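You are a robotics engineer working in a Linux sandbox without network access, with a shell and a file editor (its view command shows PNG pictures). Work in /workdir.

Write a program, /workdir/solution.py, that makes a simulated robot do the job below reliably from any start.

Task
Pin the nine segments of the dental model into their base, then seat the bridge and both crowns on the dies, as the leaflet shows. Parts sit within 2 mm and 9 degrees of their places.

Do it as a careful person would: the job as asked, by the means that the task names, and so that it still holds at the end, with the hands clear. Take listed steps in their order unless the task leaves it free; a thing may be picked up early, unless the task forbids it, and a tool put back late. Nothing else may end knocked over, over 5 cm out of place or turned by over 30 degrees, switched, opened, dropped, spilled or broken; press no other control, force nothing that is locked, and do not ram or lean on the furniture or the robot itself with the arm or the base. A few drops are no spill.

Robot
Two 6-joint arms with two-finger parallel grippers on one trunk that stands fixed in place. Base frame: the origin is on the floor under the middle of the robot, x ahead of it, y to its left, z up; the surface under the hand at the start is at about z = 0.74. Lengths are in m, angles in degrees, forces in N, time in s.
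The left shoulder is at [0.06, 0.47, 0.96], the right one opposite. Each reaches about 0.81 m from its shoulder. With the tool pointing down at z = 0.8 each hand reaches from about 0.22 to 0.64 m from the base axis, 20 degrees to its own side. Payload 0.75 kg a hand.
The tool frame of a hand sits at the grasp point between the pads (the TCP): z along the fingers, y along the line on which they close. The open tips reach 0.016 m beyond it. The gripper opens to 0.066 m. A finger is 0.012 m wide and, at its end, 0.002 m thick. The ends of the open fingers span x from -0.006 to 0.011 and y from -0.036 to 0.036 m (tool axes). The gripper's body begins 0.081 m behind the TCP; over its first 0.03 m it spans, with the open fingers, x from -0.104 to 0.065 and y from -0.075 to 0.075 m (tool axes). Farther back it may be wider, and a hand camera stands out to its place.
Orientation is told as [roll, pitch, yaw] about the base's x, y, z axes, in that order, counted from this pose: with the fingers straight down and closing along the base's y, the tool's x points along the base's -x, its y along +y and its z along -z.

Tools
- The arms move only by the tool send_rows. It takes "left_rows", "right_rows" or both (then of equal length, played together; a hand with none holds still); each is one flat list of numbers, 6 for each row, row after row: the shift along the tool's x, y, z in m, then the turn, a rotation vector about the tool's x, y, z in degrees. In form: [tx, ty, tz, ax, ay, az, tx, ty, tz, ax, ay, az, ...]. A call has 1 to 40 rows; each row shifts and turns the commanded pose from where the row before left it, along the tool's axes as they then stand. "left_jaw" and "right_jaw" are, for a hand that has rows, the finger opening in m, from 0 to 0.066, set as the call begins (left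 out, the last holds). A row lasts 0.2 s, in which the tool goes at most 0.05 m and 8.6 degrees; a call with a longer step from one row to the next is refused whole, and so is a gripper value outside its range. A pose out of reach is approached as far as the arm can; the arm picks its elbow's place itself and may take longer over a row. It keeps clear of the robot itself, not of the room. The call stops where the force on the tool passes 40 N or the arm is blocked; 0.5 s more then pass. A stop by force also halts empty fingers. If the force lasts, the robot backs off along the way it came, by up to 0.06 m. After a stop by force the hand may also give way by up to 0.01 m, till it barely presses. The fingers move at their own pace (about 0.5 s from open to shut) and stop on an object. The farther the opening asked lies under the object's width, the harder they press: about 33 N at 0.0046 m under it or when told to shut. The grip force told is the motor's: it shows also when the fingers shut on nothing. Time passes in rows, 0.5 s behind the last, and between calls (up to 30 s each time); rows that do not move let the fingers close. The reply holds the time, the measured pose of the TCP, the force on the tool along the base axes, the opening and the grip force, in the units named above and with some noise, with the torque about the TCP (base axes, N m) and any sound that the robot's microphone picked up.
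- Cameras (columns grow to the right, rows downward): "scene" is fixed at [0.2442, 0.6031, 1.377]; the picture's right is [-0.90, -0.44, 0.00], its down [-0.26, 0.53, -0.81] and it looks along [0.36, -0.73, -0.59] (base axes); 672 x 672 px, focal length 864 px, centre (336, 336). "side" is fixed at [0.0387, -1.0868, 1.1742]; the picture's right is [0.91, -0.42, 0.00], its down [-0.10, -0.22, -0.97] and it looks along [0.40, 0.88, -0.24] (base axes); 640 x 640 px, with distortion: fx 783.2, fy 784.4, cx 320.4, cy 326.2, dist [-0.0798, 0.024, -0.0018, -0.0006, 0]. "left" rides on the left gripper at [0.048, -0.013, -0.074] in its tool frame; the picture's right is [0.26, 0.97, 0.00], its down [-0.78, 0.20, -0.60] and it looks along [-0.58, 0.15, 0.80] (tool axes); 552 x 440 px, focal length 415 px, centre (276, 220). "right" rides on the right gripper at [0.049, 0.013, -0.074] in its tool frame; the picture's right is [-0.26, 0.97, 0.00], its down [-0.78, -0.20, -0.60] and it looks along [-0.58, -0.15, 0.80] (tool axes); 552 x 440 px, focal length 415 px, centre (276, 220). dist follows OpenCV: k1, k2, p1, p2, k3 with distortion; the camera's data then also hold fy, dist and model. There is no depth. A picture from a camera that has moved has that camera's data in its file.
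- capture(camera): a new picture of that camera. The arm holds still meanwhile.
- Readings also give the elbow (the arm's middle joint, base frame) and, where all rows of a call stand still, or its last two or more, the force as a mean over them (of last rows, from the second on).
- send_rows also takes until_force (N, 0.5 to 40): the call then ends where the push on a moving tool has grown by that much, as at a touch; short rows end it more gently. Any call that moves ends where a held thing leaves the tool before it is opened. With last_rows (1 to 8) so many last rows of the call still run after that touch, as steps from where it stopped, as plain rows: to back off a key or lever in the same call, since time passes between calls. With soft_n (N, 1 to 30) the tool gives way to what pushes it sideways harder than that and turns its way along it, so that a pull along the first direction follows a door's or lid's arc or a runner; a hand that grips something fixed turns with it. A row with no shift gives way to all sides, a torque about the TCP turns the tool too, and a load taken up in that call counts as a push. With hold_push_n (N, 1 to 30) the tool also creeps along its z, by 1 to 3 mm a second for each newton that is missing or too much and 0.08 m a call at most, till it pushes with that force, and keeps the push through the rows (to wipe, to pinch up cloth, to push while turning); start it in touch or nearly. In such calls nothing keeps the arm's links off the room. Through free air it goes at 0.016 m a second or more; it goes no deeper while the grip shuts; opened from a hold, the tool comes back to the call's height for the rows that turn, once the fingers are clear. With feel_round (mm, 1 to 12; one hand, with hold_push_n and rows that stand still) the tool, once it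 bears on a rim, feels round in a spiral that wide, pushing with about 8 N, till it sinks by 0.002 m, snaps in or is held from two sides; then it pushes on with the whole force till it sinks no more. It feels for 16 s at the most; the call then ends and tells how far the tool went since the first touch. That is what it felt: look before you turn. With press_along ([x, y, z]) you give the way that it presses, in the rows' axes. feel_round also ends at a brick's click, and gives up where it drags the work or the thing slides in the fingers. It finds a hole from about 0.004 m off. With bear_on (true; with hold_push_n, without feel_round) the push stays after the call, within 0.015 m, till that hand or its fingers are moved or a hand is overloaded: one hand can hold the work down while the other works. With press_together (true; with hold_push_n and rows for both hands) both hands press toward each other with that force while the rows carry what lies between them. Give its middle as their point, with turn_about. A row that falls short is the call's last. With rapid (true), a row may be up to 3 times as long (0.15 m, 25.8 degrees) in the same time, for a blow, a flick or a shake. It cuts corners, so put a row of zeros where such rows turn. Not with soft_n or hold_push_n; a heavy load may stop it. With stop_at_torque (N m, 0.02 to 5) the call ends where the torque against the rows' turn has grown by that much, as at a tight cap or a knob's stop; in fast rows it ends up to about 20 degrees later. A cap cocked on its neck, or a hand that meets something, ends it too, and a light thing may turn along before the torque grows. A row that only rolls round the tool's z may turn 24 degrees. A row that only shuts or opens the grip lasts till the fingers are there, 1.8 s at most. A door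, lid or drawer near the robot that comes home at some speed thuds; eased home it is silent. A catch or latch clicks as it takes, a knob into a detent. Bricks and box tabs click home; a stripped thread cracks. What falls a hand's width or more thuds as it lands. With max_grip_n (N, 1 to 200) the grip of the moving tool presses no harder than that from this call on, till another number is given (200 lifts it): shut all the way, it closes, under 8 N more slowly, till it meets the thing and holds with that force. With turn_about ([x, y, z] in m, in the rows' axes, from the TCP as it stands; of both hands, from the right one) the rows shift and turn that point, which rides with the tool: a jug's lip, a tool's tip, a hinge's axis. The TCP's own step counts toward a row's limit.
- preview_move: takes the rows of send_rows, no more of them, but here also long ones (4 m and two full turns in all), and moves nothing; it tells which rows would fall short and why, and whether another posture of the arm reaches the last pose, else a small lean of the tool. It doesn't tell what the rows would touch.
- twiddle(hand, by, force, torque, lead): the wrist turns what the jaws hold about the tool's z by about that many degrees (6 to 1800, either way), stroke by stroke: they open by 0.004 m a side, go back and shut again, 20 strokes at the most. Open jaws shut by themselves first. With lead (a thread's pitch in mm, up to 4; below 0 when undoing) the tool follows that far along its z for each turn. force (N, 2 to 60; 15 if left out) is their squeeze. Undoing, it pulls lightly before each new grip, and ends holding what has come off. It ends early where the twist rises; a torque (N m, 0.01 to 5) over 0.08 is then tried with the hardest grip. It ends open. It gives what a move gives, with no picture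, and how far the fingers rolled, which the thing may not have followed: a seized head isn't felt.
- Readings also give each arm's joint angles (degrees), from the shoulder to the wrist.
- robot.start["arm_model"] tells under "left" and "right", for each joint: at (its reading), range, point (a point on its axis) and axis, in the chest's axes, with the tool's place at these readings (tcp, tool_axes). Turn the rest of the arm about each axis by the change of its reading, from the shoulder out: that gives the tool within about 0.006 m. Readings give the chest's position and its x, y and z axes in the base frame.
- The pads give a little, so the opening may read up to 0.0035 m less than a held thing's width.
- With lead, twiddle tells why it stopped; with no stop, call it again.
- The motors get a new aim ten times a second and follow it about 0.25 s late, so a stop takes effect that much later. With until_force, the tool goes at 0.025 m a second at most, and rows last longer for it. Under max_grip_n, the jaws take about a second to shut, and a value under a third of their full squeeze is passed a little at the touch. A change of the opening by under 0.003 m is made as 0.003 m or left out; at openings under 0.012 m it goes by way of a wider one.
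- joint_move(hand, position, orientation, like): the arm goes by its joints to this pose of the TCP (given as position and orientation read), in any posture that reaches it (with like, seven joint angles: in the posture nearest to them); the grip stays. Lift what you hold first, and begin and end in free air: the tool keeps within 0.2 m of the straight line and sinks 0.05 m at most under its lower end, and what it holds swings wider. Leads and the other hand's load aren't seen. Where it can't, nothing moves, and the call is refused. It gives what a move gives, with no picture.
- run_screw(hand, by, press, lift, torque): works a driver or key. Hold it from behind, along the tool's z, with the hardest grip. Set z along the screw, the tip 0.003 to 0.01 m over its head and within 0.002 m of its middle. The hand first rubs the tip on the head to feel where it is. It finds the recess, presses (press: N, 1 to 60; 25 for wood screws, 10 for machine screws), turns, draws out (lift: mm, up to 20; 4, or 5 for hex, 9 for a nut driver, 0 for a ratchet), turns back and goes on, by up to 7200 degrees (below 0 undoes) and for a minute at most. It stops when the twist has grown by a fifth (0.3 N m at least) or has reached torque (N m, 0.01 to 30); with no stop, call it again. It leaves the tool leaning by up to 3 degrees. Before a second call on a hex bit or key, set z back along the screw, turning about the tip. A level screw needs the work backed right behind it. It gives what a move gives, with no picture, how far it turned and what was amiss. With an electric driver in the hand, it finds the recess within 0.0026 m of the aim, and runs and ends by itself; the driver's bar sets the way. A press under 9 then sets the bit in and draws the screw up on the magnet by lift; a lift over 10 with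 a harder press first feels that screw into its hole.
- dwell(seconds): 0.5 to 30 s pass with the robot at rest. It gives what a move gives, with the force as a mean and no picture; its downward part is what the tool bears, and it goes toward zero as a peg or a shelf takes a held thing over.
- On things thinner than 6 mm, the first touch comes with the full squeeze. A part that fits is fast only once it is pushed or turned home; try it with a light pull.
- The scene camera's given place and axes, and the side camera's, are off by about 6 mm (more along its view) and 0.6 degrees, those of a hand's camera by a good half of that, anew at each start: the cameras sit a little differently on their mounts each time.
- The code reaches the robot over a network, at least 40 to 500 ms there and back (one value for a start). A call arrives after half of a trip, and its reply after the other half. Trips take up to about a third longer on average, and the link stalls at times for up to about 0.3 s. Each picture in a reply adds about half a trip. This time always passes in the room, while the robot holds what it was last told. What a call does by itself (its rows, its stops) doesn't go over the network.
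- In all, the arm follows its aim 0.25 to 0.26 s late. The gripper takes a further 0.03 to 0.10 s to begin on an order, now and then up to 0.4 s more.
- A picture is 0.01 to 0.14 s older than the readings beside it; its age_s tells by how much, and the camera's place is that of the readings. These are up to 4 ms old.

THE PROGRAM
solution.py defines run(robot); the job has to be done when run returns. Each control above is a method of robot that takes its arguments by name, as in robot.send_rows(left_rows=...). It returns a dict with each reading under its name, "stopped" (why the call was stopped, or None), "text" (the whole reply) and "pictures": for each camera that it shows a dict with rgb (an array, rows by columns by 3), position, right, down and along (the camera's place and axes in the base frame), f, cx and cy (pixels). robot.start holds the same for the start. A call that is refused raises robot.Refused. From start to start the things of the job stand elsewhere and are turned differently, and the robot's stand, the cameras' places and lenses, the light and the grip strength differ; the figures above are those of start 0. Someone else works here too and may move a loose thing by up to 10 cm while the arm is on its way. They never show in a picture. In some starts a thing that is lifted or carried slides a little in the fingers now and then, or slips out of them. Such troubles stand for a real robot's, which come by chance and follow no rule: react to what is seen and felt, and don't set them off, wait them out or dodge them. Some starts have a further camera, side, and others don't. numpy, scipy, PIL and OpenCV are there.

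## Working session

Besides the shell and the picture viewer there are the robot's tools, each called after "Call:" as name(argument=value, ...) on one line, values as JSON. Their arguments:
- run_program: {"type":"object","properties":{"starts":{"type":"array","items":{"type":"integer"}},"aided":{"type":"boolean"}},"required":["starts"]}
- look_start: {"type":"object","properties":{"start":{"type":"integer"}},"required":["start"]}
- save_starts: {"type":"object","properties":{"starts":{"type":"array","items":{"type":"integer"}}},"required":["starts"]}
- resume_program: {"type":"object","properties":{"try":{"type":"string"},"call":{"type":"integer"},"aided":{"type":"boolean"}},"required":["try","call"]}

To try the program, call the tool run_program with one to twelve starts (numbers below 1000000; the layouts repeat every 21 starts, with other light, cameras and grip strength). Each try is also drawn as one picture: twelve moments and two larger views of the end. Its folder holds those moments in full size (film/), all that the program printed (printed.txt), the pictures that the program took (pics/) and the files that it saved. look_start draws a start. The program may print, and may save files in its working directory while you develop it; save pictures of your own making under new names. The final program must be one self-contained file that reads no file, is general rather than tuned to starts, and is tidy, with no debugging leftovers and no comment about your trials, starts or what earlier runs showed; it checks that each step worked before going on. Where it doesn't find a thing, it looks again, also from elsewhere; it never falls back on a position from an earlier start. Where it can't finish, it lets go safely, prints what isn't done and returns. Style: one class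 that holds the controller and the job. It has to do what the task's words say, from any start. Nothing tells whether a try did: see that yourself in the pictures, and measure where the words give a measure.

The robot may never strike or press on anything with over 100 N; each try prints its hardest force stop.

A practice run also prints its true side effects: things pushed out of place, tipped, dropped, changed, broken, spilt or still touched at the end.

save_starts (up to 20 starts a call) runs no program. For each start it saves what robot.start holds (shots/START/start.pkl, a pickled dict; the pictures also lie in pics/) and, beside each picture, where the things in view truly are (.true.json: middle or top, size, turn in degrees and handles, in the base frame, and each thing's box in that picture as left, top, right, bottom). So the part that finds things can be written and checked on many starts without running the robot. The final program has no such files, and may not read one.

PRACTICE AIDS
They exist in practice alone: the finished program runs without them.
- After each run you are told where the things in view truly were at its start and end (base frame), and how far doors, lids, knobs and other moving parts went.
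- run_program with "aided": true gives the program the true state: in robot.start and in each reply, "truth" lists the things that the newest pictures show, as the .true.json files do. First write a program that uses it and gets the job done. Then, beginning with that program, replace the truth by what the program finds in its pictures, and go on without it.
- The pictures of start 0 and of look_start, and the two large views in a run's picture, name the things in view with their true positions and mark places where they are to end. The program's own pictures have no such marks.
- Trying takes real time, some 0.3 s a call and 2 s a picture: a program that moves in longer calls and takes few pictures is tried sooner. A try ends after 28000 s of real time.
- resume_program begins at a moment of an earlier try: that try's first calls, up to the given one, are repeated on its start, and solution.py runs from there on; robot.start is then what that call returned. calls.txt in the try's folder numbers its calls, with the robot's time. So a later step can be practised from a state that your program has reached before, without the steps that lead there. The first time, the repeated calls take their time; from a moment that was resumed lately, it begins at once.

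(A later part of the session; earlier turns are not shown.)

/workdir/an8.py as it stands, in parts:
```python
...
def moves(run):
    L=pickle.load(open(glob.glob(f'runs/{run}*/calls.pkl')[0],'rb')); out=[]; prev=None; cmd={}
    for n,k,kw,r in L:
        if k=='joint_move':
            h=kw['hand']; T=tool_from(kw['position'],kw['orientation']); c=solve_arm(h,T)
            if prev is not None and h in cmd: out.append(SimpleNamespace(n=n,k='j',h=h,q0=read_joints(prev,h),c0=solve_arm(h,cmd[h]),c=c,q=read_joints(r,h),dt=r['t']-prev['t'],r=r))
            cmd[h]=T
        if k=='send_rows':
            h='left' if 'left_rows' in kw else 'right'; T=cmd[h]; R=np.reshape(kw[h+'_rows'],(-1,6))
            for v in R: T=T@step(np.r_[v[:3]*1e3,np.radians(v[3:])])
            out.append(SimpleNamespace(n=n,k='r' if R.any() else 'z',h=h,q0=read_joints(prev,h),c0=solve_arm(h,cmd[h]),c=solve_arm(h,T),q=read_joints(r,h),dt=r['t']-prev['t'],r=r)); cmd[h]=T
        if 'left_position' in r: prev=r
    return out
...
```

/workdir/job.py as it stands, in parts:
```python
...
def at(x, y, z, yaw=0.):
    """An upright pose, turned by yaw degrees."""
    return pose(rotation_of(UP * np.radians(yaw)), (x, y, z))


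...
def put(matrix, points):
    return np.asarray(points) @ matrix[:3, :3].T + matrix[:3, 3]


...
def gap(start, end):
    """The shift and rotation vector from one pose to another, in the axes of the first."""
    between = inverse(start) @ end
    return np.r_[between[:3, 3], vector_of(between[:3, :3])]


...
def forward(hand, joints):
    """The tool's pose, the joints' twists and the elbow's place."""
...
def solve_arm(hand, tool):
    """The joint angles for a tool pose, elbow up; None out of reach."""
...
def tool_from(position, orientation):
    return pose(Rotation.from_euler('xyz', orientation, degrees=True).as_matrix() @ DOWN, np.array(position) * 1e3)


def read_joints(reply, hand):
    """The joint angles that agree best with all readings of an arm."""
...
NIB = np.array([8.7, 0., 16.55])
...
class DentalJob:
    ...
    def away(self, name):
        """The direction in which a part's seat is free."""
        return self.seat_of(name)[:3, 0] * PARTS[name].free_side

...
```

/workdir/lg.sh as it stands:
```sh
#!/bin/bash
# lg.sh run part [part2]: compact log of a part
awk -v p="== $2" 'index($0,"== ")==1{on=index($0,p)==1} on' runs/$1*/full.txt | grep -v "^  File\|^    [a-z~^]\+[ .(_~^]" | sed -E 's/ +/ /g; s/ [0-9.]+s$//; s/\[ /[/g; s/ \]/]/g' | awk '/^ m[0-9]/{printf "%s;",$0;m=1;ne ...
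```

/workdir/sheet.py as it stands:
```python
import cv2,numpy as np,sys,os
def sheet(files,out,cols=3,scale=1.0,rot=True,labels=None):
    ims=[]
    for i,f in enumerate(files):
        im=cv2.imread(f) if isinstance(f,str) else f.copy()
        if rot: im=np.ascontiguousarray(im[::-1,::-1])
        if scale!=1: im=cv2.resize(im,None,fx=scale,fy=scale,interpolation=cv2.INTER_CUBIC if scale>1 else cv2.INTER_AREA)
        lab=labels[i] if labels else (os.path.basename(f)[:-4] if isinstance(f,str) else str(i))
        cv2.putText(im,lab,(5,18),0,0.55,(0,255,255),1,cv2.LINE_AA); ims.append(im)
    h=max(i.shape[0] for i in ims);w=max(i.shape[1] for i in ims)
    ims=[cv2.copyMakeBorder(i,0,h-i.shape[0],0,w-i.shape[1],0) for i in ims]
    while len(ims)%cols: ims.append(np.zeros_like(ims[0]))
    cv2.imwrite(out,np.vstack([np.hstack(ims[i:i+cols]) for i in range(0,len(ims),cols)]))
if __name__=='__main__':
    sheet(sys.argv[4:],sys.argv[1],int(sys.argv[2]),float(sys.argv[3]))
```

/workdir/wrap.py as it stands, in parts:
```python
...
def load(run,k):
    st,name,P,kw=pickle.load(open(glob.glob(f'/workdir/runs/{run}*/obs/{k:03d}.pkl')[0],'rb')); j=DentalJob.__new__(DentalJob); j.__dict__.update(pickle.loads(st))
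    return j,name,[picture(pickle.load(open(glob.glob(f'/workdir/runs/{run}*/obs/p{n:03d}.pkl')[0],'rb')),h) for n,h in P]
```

```bash
cd /workdir; python3 sm.py 034 | cut -c1-1300
```

```text
034_start0   o19 c35l left FAIL 0.20/322 [0. 0. 0.] [0. 0. 0.] 0.4s   o20 c35l left FAIL 0.15/322 [0. 0. 0.] [0. 0. 0.] 0.4s   o21 c35l left FAIL 0.23/277 [0. 0. 0.] [0. 0. 0.] 0.4s   o22 c35l left FAIL 0.17/327 [0. 0. 0.] [0. 0. 0.] 0.4s   o24 c35l left FAIL 0.12/358 [0. 0. 0.] [0. 0. 0.] 0.4s
   premolar@275 g g g w7.1/9.0 | a4(-0.0,0.1) e-1.9 IN(0.3,-0.0) r0.0 rel3.2 S[0.0 -0.0 3.2|0 1 1] <## pressing premolar segment 356> S[-0.0 0.1 3.4|0 1 -0] <Trying again: the premolar segment is not where it was.> <Trying again: the premolar segment is not where it was.> <Trying again: the premolar segment is not where it was.> <Trying again: the premolar segment is not where it was.> <Trying again: the premolar segment is not where it was.> <Giving up: the premolar segment could not be fitted.>
   ok: fr2/2 ca1/1 pu3/1
034_start12   o19 c36l left FAIL 0.35/397 [0. 0. 0.] [0. 0. 0.] 0.4s   o20 c36l left FAIL 0.38/393 [0. 0. 0.] [0. 0. 0.] 0.4s   o22 c36l left FAIL 0.30/323 [0. 0. 0.] [0. 0. 0.] 0.4s   o23 c36l left FAIL 0.32/382 [0. 0. 0.] [0. 0. 0.] 0.4s   o24 c36l left FAIL 0.16/267 [0. 0. 0.] [0. 0. 0.] 0.4s
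   premolar@267 g g g g g g g <Trying again: the fingers get no hold on the premolar segment.> g g g w7.1/9.0 | a7(0.5,-0.1) e-2.5 IN(0.3,0.5) r0.0 rel2.7 S[0.2 0.1 0.1|0 -1 0]
   bare@416 g g g g w12.6/13.5 | a3(-0.1,-0.3) e-1.8 IN(-1.3,-0.1) r0.0 rel3.1 S[-0.3 0.1 -0.1|-1 1 -0]
   green@646 g w5.1/6.4 | a4(-0.0,0.1) e-0.9 e-0.9 | a5(0.2,0.1) e-0.7 e-0.7 | a2(0.4,-0.1) e-0.6 e-0.4 | a3(0.2,-0.2) e-2.7 IN(-0.6,0.4) r0.7 rel4.0 S[-0.0 -0.1 -0.2|-0 0 0]
   back@782 g g g g w8.2/10.6 | a3(-0.0,-0.1) e-1.9 IN(-0.3,-0.2) r1.4 rel2.4 S[0.6 -0.0 -0.3|0 0 -0]
   white@995 g g g g g g g <Trying again: the fingers get no hold on the white crown.> g g g g g w9.2/10.1 | a4(0.5,-0.0) e-2.0 IN(-0.8,0.2) r0.0 rel-0.3 S[-0.1 0.2 -0.5|-0 -0 1]
   ok: fr1/1 ca2/1 pu2/1 bl2/1 re1/1 si1/1 go3/1
034_start19
   premolar@307 g g g g g g g <Trying again: the fingers get no hold on the premolar segment.> g g g g g g g <Trying again: the fingers get no hold on the premolar segment.> g g w7.5/9.0 | a4(0.3,-0.1) e-2.8 IN(0.8,-0.2) r0.0 rel4.2 S[0.1 0.2 -0.1|1 -0 -1]
   blue@563 g g g g g g w5.1/6.3 | a6(0.2,-0.1) e-1.6 IN(0.2,-0.8) r0.0 rel3.7 S[-0.5 0.0 2.1|1 1 3] <## pressing blue die 668> S[-0.2 -0.4 0.3|0 -2 -0]
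   red@679 g g g g g g g <Trying again: the fingers get no hold on the red die.> g g g g g g g <Trying again: the fingers get no hold on the red die.> g g g g g g g <Trying again: the fingers get no hold on the red die.> g g g g g g g <Trying again: the fingers get no hold on the red die.> g g g g g g g <Trying again: the fingers get no hold on the red die.> g g g g g g g <Trying again: the fingers get no hold on the red die.> <Giving up: the red die could not be fitted.>
   ok: fr2/2 ca3/1 pu2/1 ba2/1
034_start6
   front@37 g w24.2/26.1 <## moved 60 canine segment (array([412., 108., 768.]), -78.0) -> [416. 109. 768.] -72.0 0> <## moved 60 green die (array([419.,  74., 767.]), -78.0) -> [427.  76. 767.] -71.0 0> <## moved 60 red die (array([393., 201., 767.]), -78.0) -> [387. 199. 767.] -71.0 0> <## moved 60 left stand (array([406., 138., 751.]), -78.0) -> [407. 138. 751.] -72.0 0> | a4(0.2,0.1) e-3.4 IN(-0.4,-0.3) r0.0 rel2.8 S[0.1 -0.3 0.1|-1 0 0]
   premolar@301 g g g w8.3/9.0 <!! 343 joint_move {'stopped': 'stopped (right hand): the held thing left the tool; the commanded pose is now t> <Trying again: a move was stopped (stopped (right hand): the held thing left the tool; the commanded pose is no> <Trying again: the premolar segment is not where it was.> <Trying again: the premolar segment is not where it was.> <Trying again: the premolar segment is not where it was.> <Trying again: the premolar segment is not where it was.> <Trying again: the premolar segment is not where it was.> <Giving up: the premolar segment could not be fitted.>
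   ok: ca2/1 pu2/2
```

```bash
cd /workdir && ./lg.sh 034_start0 premolar | sed -n '/free/,$p' | head -22 | cut -c1-200; ./lg.sh 034_start19 red | grep -v "shown\|^ o" | head -22 | cut -c1-200; ./lg.sh 034_start6 premolar | grep -v shown | head -24| cut -c1-260; python3 - <<'E'
import pickle
L=pickle.load(open('/workdir/runs/034_start6/calls.pkl','rb'))
for n,k,kw,r in L:
    if 333<=n<=344 and k!='capture': print(n,k,r['t'],r['right_position'],r['right_orientation'],r['right_grip_width'],r['right_grasp_force'],r.get('heard'),r['stopped'])
E
```

```text
 free 3.1726055131093744
 m352 r [0.7 -0.6 0.4] 0.2; m353 r [0.4 0.1 0.] 0.2;
 o124 c355l base 0.88/378 [-0. -0. 0.] [0. 0. -0.]
 o125 c356r base 0.59/45 [-1.1 -0.4 -1.3] [-0. 0.1 0.]
 o126 c355l+356r premolar 0.62/90 [0. -0. 3.3] [0.1 0.8 0.5]
 o127 c355l+356r premolar 0.63/90 [-0. -0.1 0.1] [-0.5 1.1 2.1]
 o128 c355l+356r premolar 0.59/90 [-0.2 -0.3 0.1] [-1.2 1.5 2.9]
 SEATED premolar segment [0.04 -0.01 3.24] [0.07 0.77 0.52]
 ## pressing premolar segment 356
 m359 r [0.5 -0.5 -0.1] 0.5; m360 r [-0.3 0.2 -0.4] 0.1; m361 r [0.8 -0.3 3.5] 0.2; m363 r [0.5 -1. -0.3] 0.3; m364 r [0.2 -0.1 0.2] 0.2;
 o129 c366l base 0.86/378 [-0.1 0. -0.] [0. 0. -0.]
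 o130 c367r base 0.91/28 [-0. -0.4 -0.2] [-0. 0. 0.]
 o131 c366l+367r premolar 0.64/78 [-0. 0.1 3.4] [0.3 1.1 -0.2]
 o132 c366l+367r premolar 0.61/78 [-0.1 0.2 0.2] [0.4 0.7 -0.8]
 o133 c366l+367r premolar 0.63/79 [-0.2 -0.3 0.2] [-1. 0.8 -0.3]
 SEATED premolar segment [-0.04 0.06 3.41] [0.25 1.1 -0.22]
 o134 c371r base 0.86/555 [-0.9 0.5 2.2] [0.1 -0. 0.]
 shown premolar 0.42/69
 cost 2.0449951823077552
 o135 c376r base 0.58/276 [0.9 1.2 -0.9] [-0.1 -0.1 0.]
 o136 c376r base 0.60/275 [1. 1.2 -1.] [-0.1 -0.1 0.]
 shown premolar 0.17/87
== red call 679 t 659.4
 cost 2.735285214806557
 m689 l [2.3 -0.7 -0.4] 0.7; m690 l [1.7 0.3 -0.6] 0.4;
 m692 l [0.7 1.1 -2.4] 0.1; m693 l [-0.1 -0.6 0.5] 0.2; m695 l [0.2 -0.3 0.1] 0.4; m697 l [0.1 0. 0.6] 0.4;
 grip miss [-2.04 -0.13 -0.17]
 m700 l [-0.1 0.3 -0.7] 0.3; m702 l [-0.1 -0.3 -0.5] 0.2;
 grip miss [-1.4 -0. -0.73]
 m705 l [0.1 0. -0.5] 0.4; m707 l [-0.7 -0.2 -1.4] 0.2; m709 l [0.3 -0.6 0.] 0.2; m711 l [0. -0.5 0.2] 0.2;
 grip miss [-1.97 0.11 0.49]
 m714 l [-0.6 -0.7 0.1] 0.4; m716 l [0.1 0. 0.3] 0.2;
 grip miss [-1.11 0.25 0.48]
 m719 l [0.2 0.2 -0.] 0.2; m721 l [-0.1 -0.5 -0.] 0.2;
 grip miss [-1.83 -0.27 0.02]
 m724 l [-0.1 0.1 0.1] 0.2; m726 l [-0.3 -0.4 -0.1] 0.2;
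 grip miss [-1.18 0.26 0.04]
 m729 l [0.2 0.2 -0.1] 0.2; m731 l [0.7 0.6 -0.] 0.1; m733 l [-0.1 -0.5 -0.1] 0.1; m735 l [0.6 0.2 -0.1] 0.4;
 grip miss [-1.96 0.86 -0.63]
Trying again: the fingers get no hold on the red die.
 m739 l [-0.4 1.1 -0.8] 0.4; m740 l [0.8 0.1 0.2] 0.3;
 cost 2.7348411668806722
 m751 l [0.1 0.6 0.] 0.3; m752 l [-0.1 0.1 -0.4] 0.1;
 m754 l [-1.2 0.9 -3.2] 0.2; m755 l [0.2 -0. 1.] 0.2; m757 l [0.7 -0.7 1.4] 0.4; m759 l [0.2 -0.3 0.7] 0.5; m761 l [0. -0.6 -0.2] 0.3; m763 l [-0.2 0.1 0.] 0.2;
== premolar call 301 t 284.1
 o92 c307r right 0.93/237 [-1.3 -1.2 -0.9] [-0.3 -0.1 0.1]
 cost 2.040815311623595
 o93 c312r right 0.82/165 [-0.3 -0.1 -0.4] [0.3 0. -0.1]
 m314 r [0.9 -0.1 -0.3] 0.6; m316 r [1.4 -1.3 -0.7] 0.8;
 o94 c317r right 0.83/188 [0.2 -0.2 0.5] [0. -0.1 -0.1]
 m319 r [-0.2 0.5 -0.] 0.4; m321 r [-0.3 0.2 -0.1] 0.3;
 o95 c323r right 0.87/182 [-0.3 -0.3 0.2] [-0.1 -0.1 -0.]
 grip miss [-1.43 0.34 0.67]
 m324 r [-0.4 0.1 -0.] 0.3; m326 r [-0.9 0.1 -0.1] 0.4; m328 r [1. -0.7 -0.4] 0.1; m330 r [0.5 -0.2 0.3] 0.3;
 o96 c332r right 0.83/189 [-0.1 -0.1 0.] [0. -0.1 -0.]
 grip miss [-0.81 0.06 1.19]
 m333 r [0.1 0.6 0.3] 0.2; m335 r [0.4 0.1 -0.2] 0.3;
 o97 c337r right 0.84/189 [0.2 0.1 -0.2] [0. -0.1 -0.]
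 grip miss [0.12 -0.5 -0.68]
 width 8.3 8.982469043758595 0
 m339 r [0.5 0.3 0.6] 0.4; m340 r [-0.6 0. -0.3] 0.2;
 o98 c341r premolar 0.92/143 [0. 1.3 -0.7] [0.7 0.5 0.9]
 !! 343 joint_move {'stopped': 'stopped (right hand): the held thing left the tool; the commanded pose is now the measured one', 'stopped (right hand)': 'the held thing left the tool; the commanded pose is now the measu
Trying again: a move was stopped (stopped (right hand): the held thing left the tool; the commanded pose is now the measured one).
 o99 c348r right 0.59/236 [0.1 -0.4 0.2] [-0.2 0.1 0.4]
 o100 c348r right 0.59/236 [0.1 -0.4 0.2] [-0.2 0.1 0.4]
 o101 c348r right 0.59/236 [0.1 -0.4 0.2] [-0.2 0.1 0.4]
 o102 c353r right 0.85/370 [-0.4 -0.4 -0.] [-0. 0.1 1.]
333 joint_move 315.1 [0.3947, -0.0953, 0.803] [-2.1, -38.3, 109.0] 0.0244 0.0 None None
334 joint_move 315.9 [0.3949, -0.0955, 0.8029] [-2.1, -38.2, 108.8] 0.0244 0.1 None None
335 joint_move 316.8 [0.3954, -0.096, 0.7954] [-0.9, -39.3, 108.3] 0.0244 0.1 None None
336 joint_move 317.6 [0.3967, -0.0967, 0.7942] [-0.9, -39.1, 108.1] 0.0244 0.0 None None
338 send_rows 320.0 [0.3966, -0.0971, 0.7942] [-0.9, -39.0, 108.1] 0.0083 23.4 None None
339 joint_move 320.9 [0.397, -0.0967, 0.8068] [-1.1, -39.1, 107.9] 0.0083 22.9 None None
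340 joint_move 321.8 [0.396, -0.0969, 0.824] [-0.8, -39.0, 108.1] 0.0083 23.1 None None
342 joint_move 323.8 [0.3961, -0.0967, 0.8248] [-0.9, -39.0, 108.3] 0.0083 22.7 None None
343 joint_move 325.2 [0.3965, -0.0965, 0.8666] [-0.8, -39.0, 108.1] 0.0 16.3 None stopped (right hand): the held thing left the tool; the commanded pose is now the measured one
344 send_rows 326.6 [0.3965, -0.0964, 0.8666] [-0.8, -39.0, 108.1] 0.014 0.1 None None
```

```bash
cd /workdir && python3 - <<'E'
import cv2,pickle,numpy as np
from sheet import sheet
def g(r,n,raw=False,h=70):
    im=cv2.resize(pickle.load(open(f'runs/{r}/obs/p{n:03d}.pkl','rb'))['rgb'][...,::-1],None,fx=2,fy=2,interpolation=cv2.INTER_CUBIC) if raw else cv2.imread(f'runs/{r}/obs/d{n:03d}.jpg')
    x,y=np.clip((np.load(f'runs/{r}/obs/c{n:03d}.npy')*2).astype(int),2*h,[1104-2*h,880-2*h]); return im[y-2*h:y+2*h,x-2*h:x+2*h]
L=[('034_start0',355,1),('034_start0',355,0),('034_start0',356,1),('034_start0',356,0),('034_start6',337,1),('034_start6',341,1),('034_start6',341,0),('034_start19',669,0)]
import glob,os
L[-1]=('034_start19',max(int(os.path.basename(f)[1:4]) for f in glob.glob('runs/034_start19/obs/d6[0-6]*.jpg') if int(os.path.basename(f)[1:4])<668),0)
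sheet([g(*a) for a in L],'tmp/a.png',4,1.2,labels=[f'{r[4:]} {n}' for r,n,_ in L])
E
```

```text
(no output)
```

View /workdir/tmp/a.png

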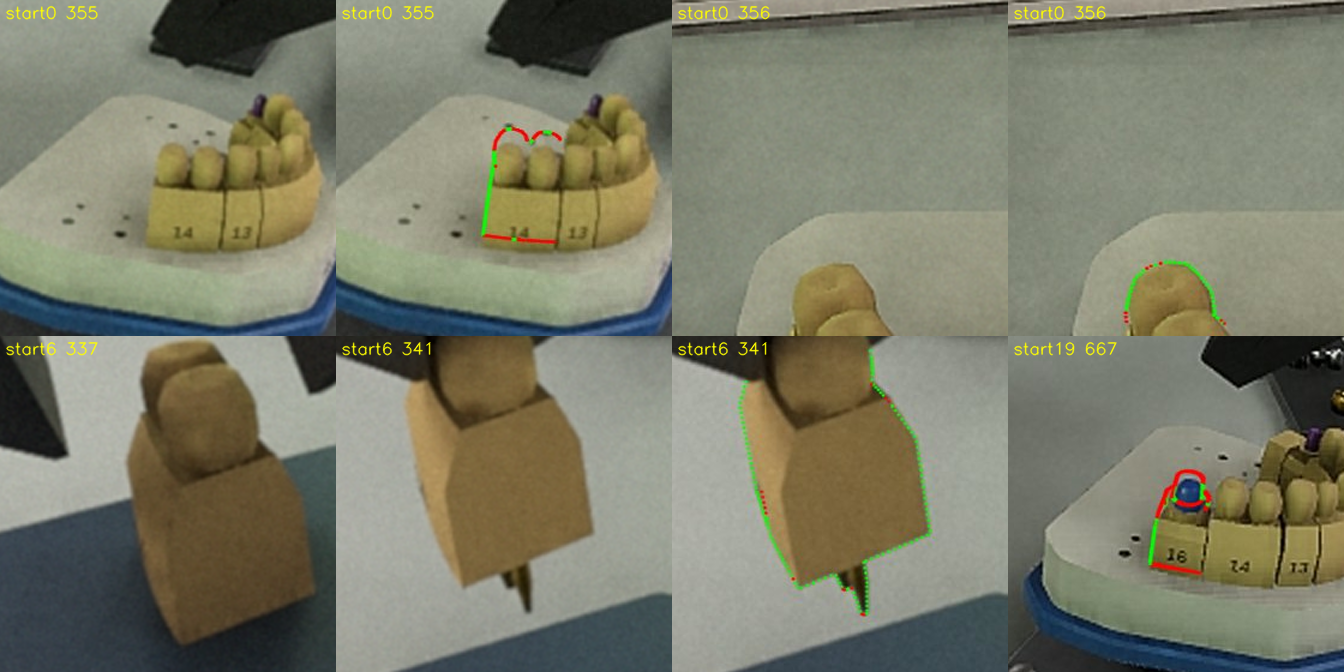

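```bash
cd /workdir && cp solution.py tmp/wrapper.py && cat > solution.py <<'E'
import numpy as np
def run(robot):
    def p(r): print(r['t'],r['right_position'],r['right_grip_width'],r['right_grasp_force'],r.get('heard'),r['stopped'] and r['stopped'][:50])
    for i in range(2): p(robot.dwell(seconds=6))
    z=np.array([0,0,1.]); from scipy.spatial.transform import Rotation as R
    M=R.from_euler('xyz',robot.start['right_orientation'],degrees=True).as_matrix()@np.diag([-1,1,-1.])
    for i in range(8):
        r=robot.send_rows(right_rows=(list(M.T@z*.002)+[0,0,0])*5); p(r)
        if r['stopped']: break
E
```

```text
(no output)
```

Call:
resume_program(try="034_start6", call=342)

```text
start 6: the program ran to its end; ended at 339 s after 3 calls; force stops 0; side effects: none; picture: runs/035_start6/film.png
truly, at the start (base frame, m): front teeth segment middle [0.405, 0.154, 0.768], turned -79.0 degrees; canine segment middle [0.411, 0.108, 0.768], turned -79.0 degrees; premolar segment middle [0.397, -0.096, 0.768], turned -71.0 degrees; blue die middle [0.432, -0.2, 0.767], turned -71.0 degrees; green die middle [0.418, 0.074, 0.767], turned -79.0 degrees; purple die middle [0.408, -0.13, 0.767], turned -71.0 degrees; bare ridge segment middle [0.443, -0.232, 0.763], turned -71.0 degrees; red die middle [0.393, 0.201, 0.767], turned -79.0 degrees; back molar segment middle [0.42, -0.164, 0.767], turned -71.0 degrees; gold crown middle [0.564, -0.168, 0.75], turned -115.0 degrees; white crown middle [0.525, -0.249, 0.75], turned -115.0 degrees; silver bridge middle [0.545, -0.209, 0.75], turned -25.0 degrees; die stand middle [0.42, -0.164, 0.751], turned -71.0 degrees; die stand middle [0.406, 0.138, 0.751], turned -79.0 degrees; mixing tile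 middle [0.544, -0.209, 0.743], turned -115.0 degrees
truly, at the end (base frame, m): front teeth segment middle [0.517, -0.033, 0.79], turned -75.0 degrees; canine segment middle [0.523, -0.014, 0.79], turned -141.0 degrees; premolar segment middle [0.514, -0.182, 0.747], turned 134.0 degrees; blue die middle [0.432, -0.2, 0.767], turned -71.0 degrees; green die middle [0.427, 0.077, 0.767], turned -71.0 degrees; purple die middle [0.53, -0.05, 0.789], turned -27.0 degrees; bare ridge segment middle [0.443, -0.232, 0.763], turned -71.0 degrees; red die middle [0.387, 0.2, 0.767], turned -71.0 degrees; back molar segment middle [0.419, -0.164, 0.767], turned -71.0 degrees; gold crown middle [0.564, -0.168, 0.75], turned -115.0 degrees; white crown middle [0.525, -0.249, 0.75], turned -115.0 degrees; silver bridge middle [0.545, -0.209, 0.75], turned -25.0 degrees; die stand middle [0.42, -0.164, 0.751], turned -71.0 degrees; die stand middle [0.407, 0.139, 0.751], turned -72.0 degrees; mixing tile middle [0.544, -0.209, 0.743], turned -115.0 degrees; leaflet middle [0.784, 0.003, 0.873], turned -83.0 degrees
330.4 [0.3969, -0.0958, 0.8267] 0.0083 22.6 None None
337.1 [0.3974, -0.095, 0.8283] 0.0083 23.8 None None
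339.4 [0.3962, -0.0959, 0.8356] 0.0 16.3 None stopped in row 5 (right hand): the held thing left
```

```bash
cd /workdir
cat > solution.py <<'E'
import numpy as np
def run(robot):
    def p(r): print(r['t'],r['right_position'],r['right_grip_width'],r['right_grasp_force'],r.get('heard'),r['stopped'] and r['stopped'][:50])
    p(robot.send_rows(right_rows=[0.]*36,right_jaw=0.,max_grip_n=9))
    z=np.array([0,0,1.]); from scipy.spatial.transform import Rotation as R
    M=R.from_euler('xyz',robot.start['right_orientation'],degrees=True).as_matrix()@np.diag([-1,1,-1.])
    for i in range(6):
        r=robot.send_rows(right_rows=(list(M.T@z*.004)+[0,0,0])*5); p(r)
        if r['stopped']: break
    robot.dwell(seconds=2)
E
```

```text
(no output)
```

Call:
resume_program(try="034_start6", call=337)

```text
start 6: the program ran to its end; ended at 328 s after 5 calls; force stops 0; side effects: none; picture: runs/036_start6/film.png
truly, at the start (base frame, m): front teeth segment middle [0.405, 0.154, 0.768], turned -79.0 degrees; canine segment middle [0.411, 0.108, 0.768], turned -79.0 degrees; premolar segment middle [0.397, -0.096, 0.768], turned -71.0 degrees; blue die middle [0.432, -0.2, 0.767], turned -71.0 degrees; green die middle [0.418, 0.074, 0.767], turned -79.0 degrees; purple die middle [0.408, -0.13, 0.767], turned -71.0 degrees; bare ridge segment middle [0.443, -0.232, 0.763], turned -71.0 degrees; red die middle [0.393, 0.201, 0.767], turned -79.0 degrees; back molar segment middle [0.42, -0.164, 0.767], turned -71.0 degrees; gold crown middle [0.564, -0.168, 0.75], turned -115.0 degrees; white crown middle [0.525, -0.249, 0.75], turned -115.0 degrees; silver bridge middle [0.545, -0.209, 0.75], turned -25.0 degrees; die stand middle [0.42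, -0.164, 0.751], turned -71.0 degrees; die stand middle [0.406, 0.138, 0.751], turned -79.0 degrees; mixing tile middle [0.544, -0.209, 0.743], turned -115.0 degrees
truly, at the end (base frame, m): front teeth segment middle [0.517, -0.033, 0.79], turned -75.0 degrees; canine segment middle [0.523, -0.014, 0.79], turned -141.0 degrees; premolar segment middle [0.524, -0.109, 0.747], turned -154.0 degrees; blue die middle [0.432, -0.2, 0.767], turned -71.0 degrees; green die middle [0.427, 0.077, 0.767], turned -71.0 degrees; purple die middle [0.53, -0.05, 0.789], turned -27.0 degrees; bare ridge segment middle [0.443, -0.232, 0.763], turned -71.0 degrees; red die middle [0.387, 0.2, 0.767], turned -71.0 degrees; back molar segment middle [0.419, -0.164, 0.767], turned -71.0 degrees; gold crown middle [0.564, -0.168, 0.75], turned -115.0 degrees; white crown middle [0.525, -0.249, 0.75], turned -115.0 degrees; silver bridge middle [0.545, -0.209, 0.75], turned -25.0 degrees; die stand middle [0.419, -0.164, 0.751], turned -71.0 degrees; die stand middle [0.407, 0.139, 0.751], turned -72.0 degrees; mixing tile middle [0.544, -0.209, 0.743], turned -115.0 degrees; leaflet middle [0.784, 0.003, 0.873], turned -83.0 degrees
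320.4 [0.3962, -0.0973, 0.7938] 0.0091 11.9 None None
322.4 [0.395, -0.0979, 0.8109] 0.0088 11.8 None None
324.0 [0.3938, -0.0988, 0.8297] 0.0096 0.1 None None
325.4 [0.3948, -0.0974, 0.8332] 0.0 15.2 None stopped in row 1 (right hand): the held thing left
```

```bash
cd /workdir && cp tmp/wrapper.py solution.py
cat > an9.py <<'E'
from dv import *
run,h,a,b=sys.argv[1],sys.argv[2],int(sys.argv[3]),int(sys.argv[4])
L=pickle.load(open(glob.glob(f'runs/{run}*/calls.pkl')[0],'rb')); q0=None
for n,k,kw,r in L:
    if a<=n<=b and k!='capture':
        q=read_joints(r,h)
        if k=='joint_move' and kw['hand']==h: c=solve_arm(h,tool_from(kw['position'],kw['orientation']))
        if q0 is not None: print(n,k[:5],r['t'],'dq',np.degrees(q-q0),'cmd-q',np.degrees(c-q),'dnib',put(forward(h,q)[0],NIB)-put(forward(h,q0)[0],NIB))
        q0=q
E
python3 an9.py 034_start19 left 708 727
```

```text
709 joint 689.5 dq [ 0.37 -0.69 -1.02 -1.08  1.34  1.41] cmd-q [ 0.42 -2.04 -0.86 -0.2   0.26  0.54] dnib [ 1.26 -0.32  8.59]
710 joint 690.4 dq [ 0.11 -0.09 -0.02 -0.2  -0.17  0.09] cmd-q [-0.26 -0.54 -0.32  0.45  0.31 -0.01] dnib [ 0.38 -0.31  0.09]
711 joint 691.3 dq [-0.57  0.75  0.82  1.49 -0.9  -1.67] cmd-q [-0.35 -0.42 -0.    0.46  0.05 -0.1 ] dnib [-0.65  0.25 -6.91]
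712 joint 692.1 dq [-0.19  0.06  0.19  0.37 -0.02 -0.17] cmd-q [ 0.31 -1.47 -0.66 -0.18  0.11  0.35] dnib [-0.16  0.4  -0.37]
714 joint 693.5 dq [ 0.85 -0.87 -0.86 -2.    0.94  1.94] cmd-q [ 0.19 -1.75 -1.14  0.13  0.59  0.35] dnib [-0.35 -0.49  7.12]
715 joint 694.4 dq [-0.    0.   -0.02 -0.    0.04  0.01] cmd-q [-0.12 -0.63 -0.36  0.2   0.12  0.13] dnib [-0.01  0.    0.11]
716 joint 695.3 dq [-0.67  0.94  0.42  1.43 -0.68 -1.62] cmd-q [-0.33 -0.47  0.15  0.59 -0.13 -0.21] dnib [ 0.74  0.66 -6.9 ]
717 joint 696.2 dq [ 0.01  0.01  0.04  0.07 -0.15 -0.07] cmd-q [ 0.1  -1.4  -0.54  0.11  0.25  0.26] dnib [ 0.21 -0.29 -0.37]
719 joint 697.6 dq [ 0.43 -0.77 -0.58 -1.26  0.93  1.52] cmd-q [ 0.35 -1.83 -1.05  0.07  0.51  0.41] dnib [-0.04  0.36  6.82]
720 joint 698.4 dq [ 0.01 -0.01  0.08  0.03 -0.27  0.02] cmd-q [-0.18 -0.59 -0.46  0.27  0.44  0.05] dnib [ 0.37 -0.19 -0.64]
721 joint 699.3 dq [-0.39  0.66  0.73  1.34 -0.94 -1.56] cmd-q [-0.41 -0.31 -0.13  0.55  0.26 -0.19] dnib [-0.64 -0.68 -6.34]
722 joint 700.2 dq [-0.07  0.08  0.03  0.2   0.13 -0.09] cmd-q [ 0.16 -1.4  -0.62 -0.01  0.11  0.29] dnib [-0.4  0.  -0.1]
724 joint 701.6 dq [ 0.45 -0.72 -0.82 -1.55  1.16  1.66] cmd-q [ 0.36 -1.82 -1.11  0.    0.48  0.33] dnib [0.22 0.92 7.08]
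725 joint 702.5 dq [ 0.03 -0.   -0.13  0.02 -0.05  0.02] cmd-q [-0.2  -0.56 -0.3   0.24  0.3   0.1 ] dnib [ 0.78 -0.54  0.37]
726 joint 703.4 dq [-0.44  0.71  0.89  1.32 -1.1  -1.44] cmd-q [-0.43 -0.33 -0.09  0.61  0.18 -0.4 ] dnib [-0.9  -0.08 -7.5 ]
727 joint 704.3 dq [-0.17  0.14 -0.04  0.32  0.09 -0.3 ] cmd-q [ 0.25 -1.47 -0.52 -0.11  0.11  0.43] dnib [ 0.4   0.14 -0.22]
```

```bash
cd /workdir && ls runs/034_start19/pics | head -8; ls runs/034_start19/pics | wc -l; cat runs/034_start19/pics/$(ls runs/034_start19/pics | grep json | head -1); python3 - <<'E'
from dv import *
from wrap import load
for run in ('034_start19','034_start12','034_start0','034_start6'):
    L={n:(k,kw,r) for n,k,kw,r in pickle.load(open(f'runs/{run}/calls.pkl','rb'))}; D={'left':[],'right':[]}
    for f in sorted(glob.glob(f'runs/{run}/obs/[0-9]*.pkl')):
        st,name,P,kw=pickle.load(open(f,'rb')); S=pickle.loads(st)
        for n,h in P:
            m=n-1
            while L[m][0]=='capture': m-=1
            if L[m][0]=='send_rows' or (L[m][0]=='joint_move' and L[m][1]['hand']!=h):
                A=forward(h,read_joints(L[m][2],h))[0]; g=gap(A@at(*NIB),forward(h,S['joints'][h])[0]@at(*NIB)); D[h].append(np.r_[g[:3],np.degrees(g[3:])])
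    for h in D: print(run,h,len(D[h]),np.median(D[h],0),np.std(D[h],0))
E
```

```text
000_left.json
000_left.png
000_right.json
000_right.png
000_scene.json
000_scene.png
000_side.json
000_side.png
410
{"position": [0.3007, 0.0406, 1.038], "right": [-0.2482, 0.9684, 0.0227], "down": [0.7853, 0.1873, 0.59], "along": [0.5672, 0.1642, -0.807], "f": 415.4, "cx": 276.0, "cy": 220.0, "age_s": 0.039}034_start19 left 54 [-0.11 -0.77 -0.08  0.06  0.17 -0.05] [0.16 0.18 0.17 0.07 0.06 0.05]
034_start19 right 45 [-0.01  1.06 -0.43  0.22 -0.06 -0.06] [0.22 0.43 0.25 0.05 0.07 0.05]
034_start12 left 109 [-0.87  0.54  0.22  0.05  0.01 -0.  ] [0.14 0.16 0.18 0.05 0.07 0.04]
034_start12 right 87 [-0.2  -0.92  0.14 -0.02 -0.09 -0.02] [0.16 0.43 0.24 0.05 0.06 0.04]
034_start0 left 32 [-0.41  1.08  0.19 -0.13 -0.06  0.01] [0.13 0.16 0.13 0.05 0.05 0.05]
034_start0 right 40 [-0.03 -0.21  0.11  0.07 -0.04 -0.11] [0.14 0.3  0.18 0.08 0.06 0.05]
034_start6 left 20 [-0.17 -0.34 -0.15  0.   -0.07 -0.12] [0.25 0.18 0.24 0.05 0.05 0.02]
034_start6 right 22 [-0.74  1.36 -0.3   0.01 -0.06  0.02] [0.18 0.41 0.13 0.05 0.09 0.05]
```

```bash
cd /workdir && python3 - <<'E'
from dv import *
from wrap import load
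for run in ('034_start12',):
    L={n:(k,kw,r) for n,k,kw,r in pickle.load(open(f'runs/{run}/calls.pkl','rb'))}; seen=set(); last=None
    for f in sorted(glob.glob(f'runs/{run}/obs/[0-9]*.pkl')):
        st,name,P,kw=pickle.load(open(f,'rb')); S=pickle.loads(st)
        for n,h in P:
            m=n-1
            while L[m][0]=='capture': m-=1
            if h=='right' and n not in seen and (L[m][0]=='send_rows' or (L[m][0]=='joint_move' and L[m][1]['hand']!=h)):
                seen.add(n); r=L[m][2]; q=read_joints(r,h); A=forward(h,q)[0]; B=forward(h,S['joints'][h])[0]; g=gap(A@at(*NIB),B@at(*NIB)); g2=gap(tool_from(r[h+'_position'],r[h+'_orientation']),B)
                if last is None or np.abs(q-last).max()>.05: print(n,np.degrees(q).round(),g[:3],'vs pose',g2[:3])
                last=q
E
```

```text
70 [ 44.  12. 111.   7.  28.  -9.] [-0.27 -0.86  0.14] vs pose [-0.25 -0.82  0.13]
137 [ 27.  40.  70.  31.  62. -78.] [-0.36 -1.13  0.14] vs pose [-0.37 -1.14  0.14]
267 [ 49.  51.  53. -28.  59.  66.] [0.02 0.31 0.04] vs pose [ 0.03  0.27 -0.06]
416 [ 50.  48.  64. -32.  34.  50.] [-0.25 -0.03  0.14] vs pose [-0.24 -0.05  0.14]
486 [ 54.  58.  48. -46.  66.  91.] [ 0.45 -0.06  0.02] vs pose [ 0.42 -0.06  0.09]
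566 [ 46.  51.  55. -13.  39.  16.] [-0.09 -0.2   0.43] vs pose [-0.03 -0.31  0.27]
598 [ 26.  31.  85.  31.  50. -70.] [ 0.08 -0.92 -0.04] vs pose [ 0.09 -0.96  0.03]
680 [ 27.  48.  54.  29.  69. -74.] [-0.11 -1.01  0.01] vs pose [-0.07 -1.03  0.03]
862 [39. 43. 71.  5. 28. -5.] [-0.34 -0.18  0.2 ] vs pose [-0.32 -0.28  0.13]
915 [ 46.  49.  57. -22.  51.  48.] [-0.05 -0.11  0.08] vs pose [-0.08 -0.12  0.13]
995 [ 49.  51.  57. -28.  39.  46.] [ 0.01 -0.36  0.14] vs pose [ 0.01 -0.39  0.17]
1141 [44. 54. 48. -3. 44.  8.] [-0.17 -0.31  0.36] vs pose [-0.2  -0.32  0.43]
```

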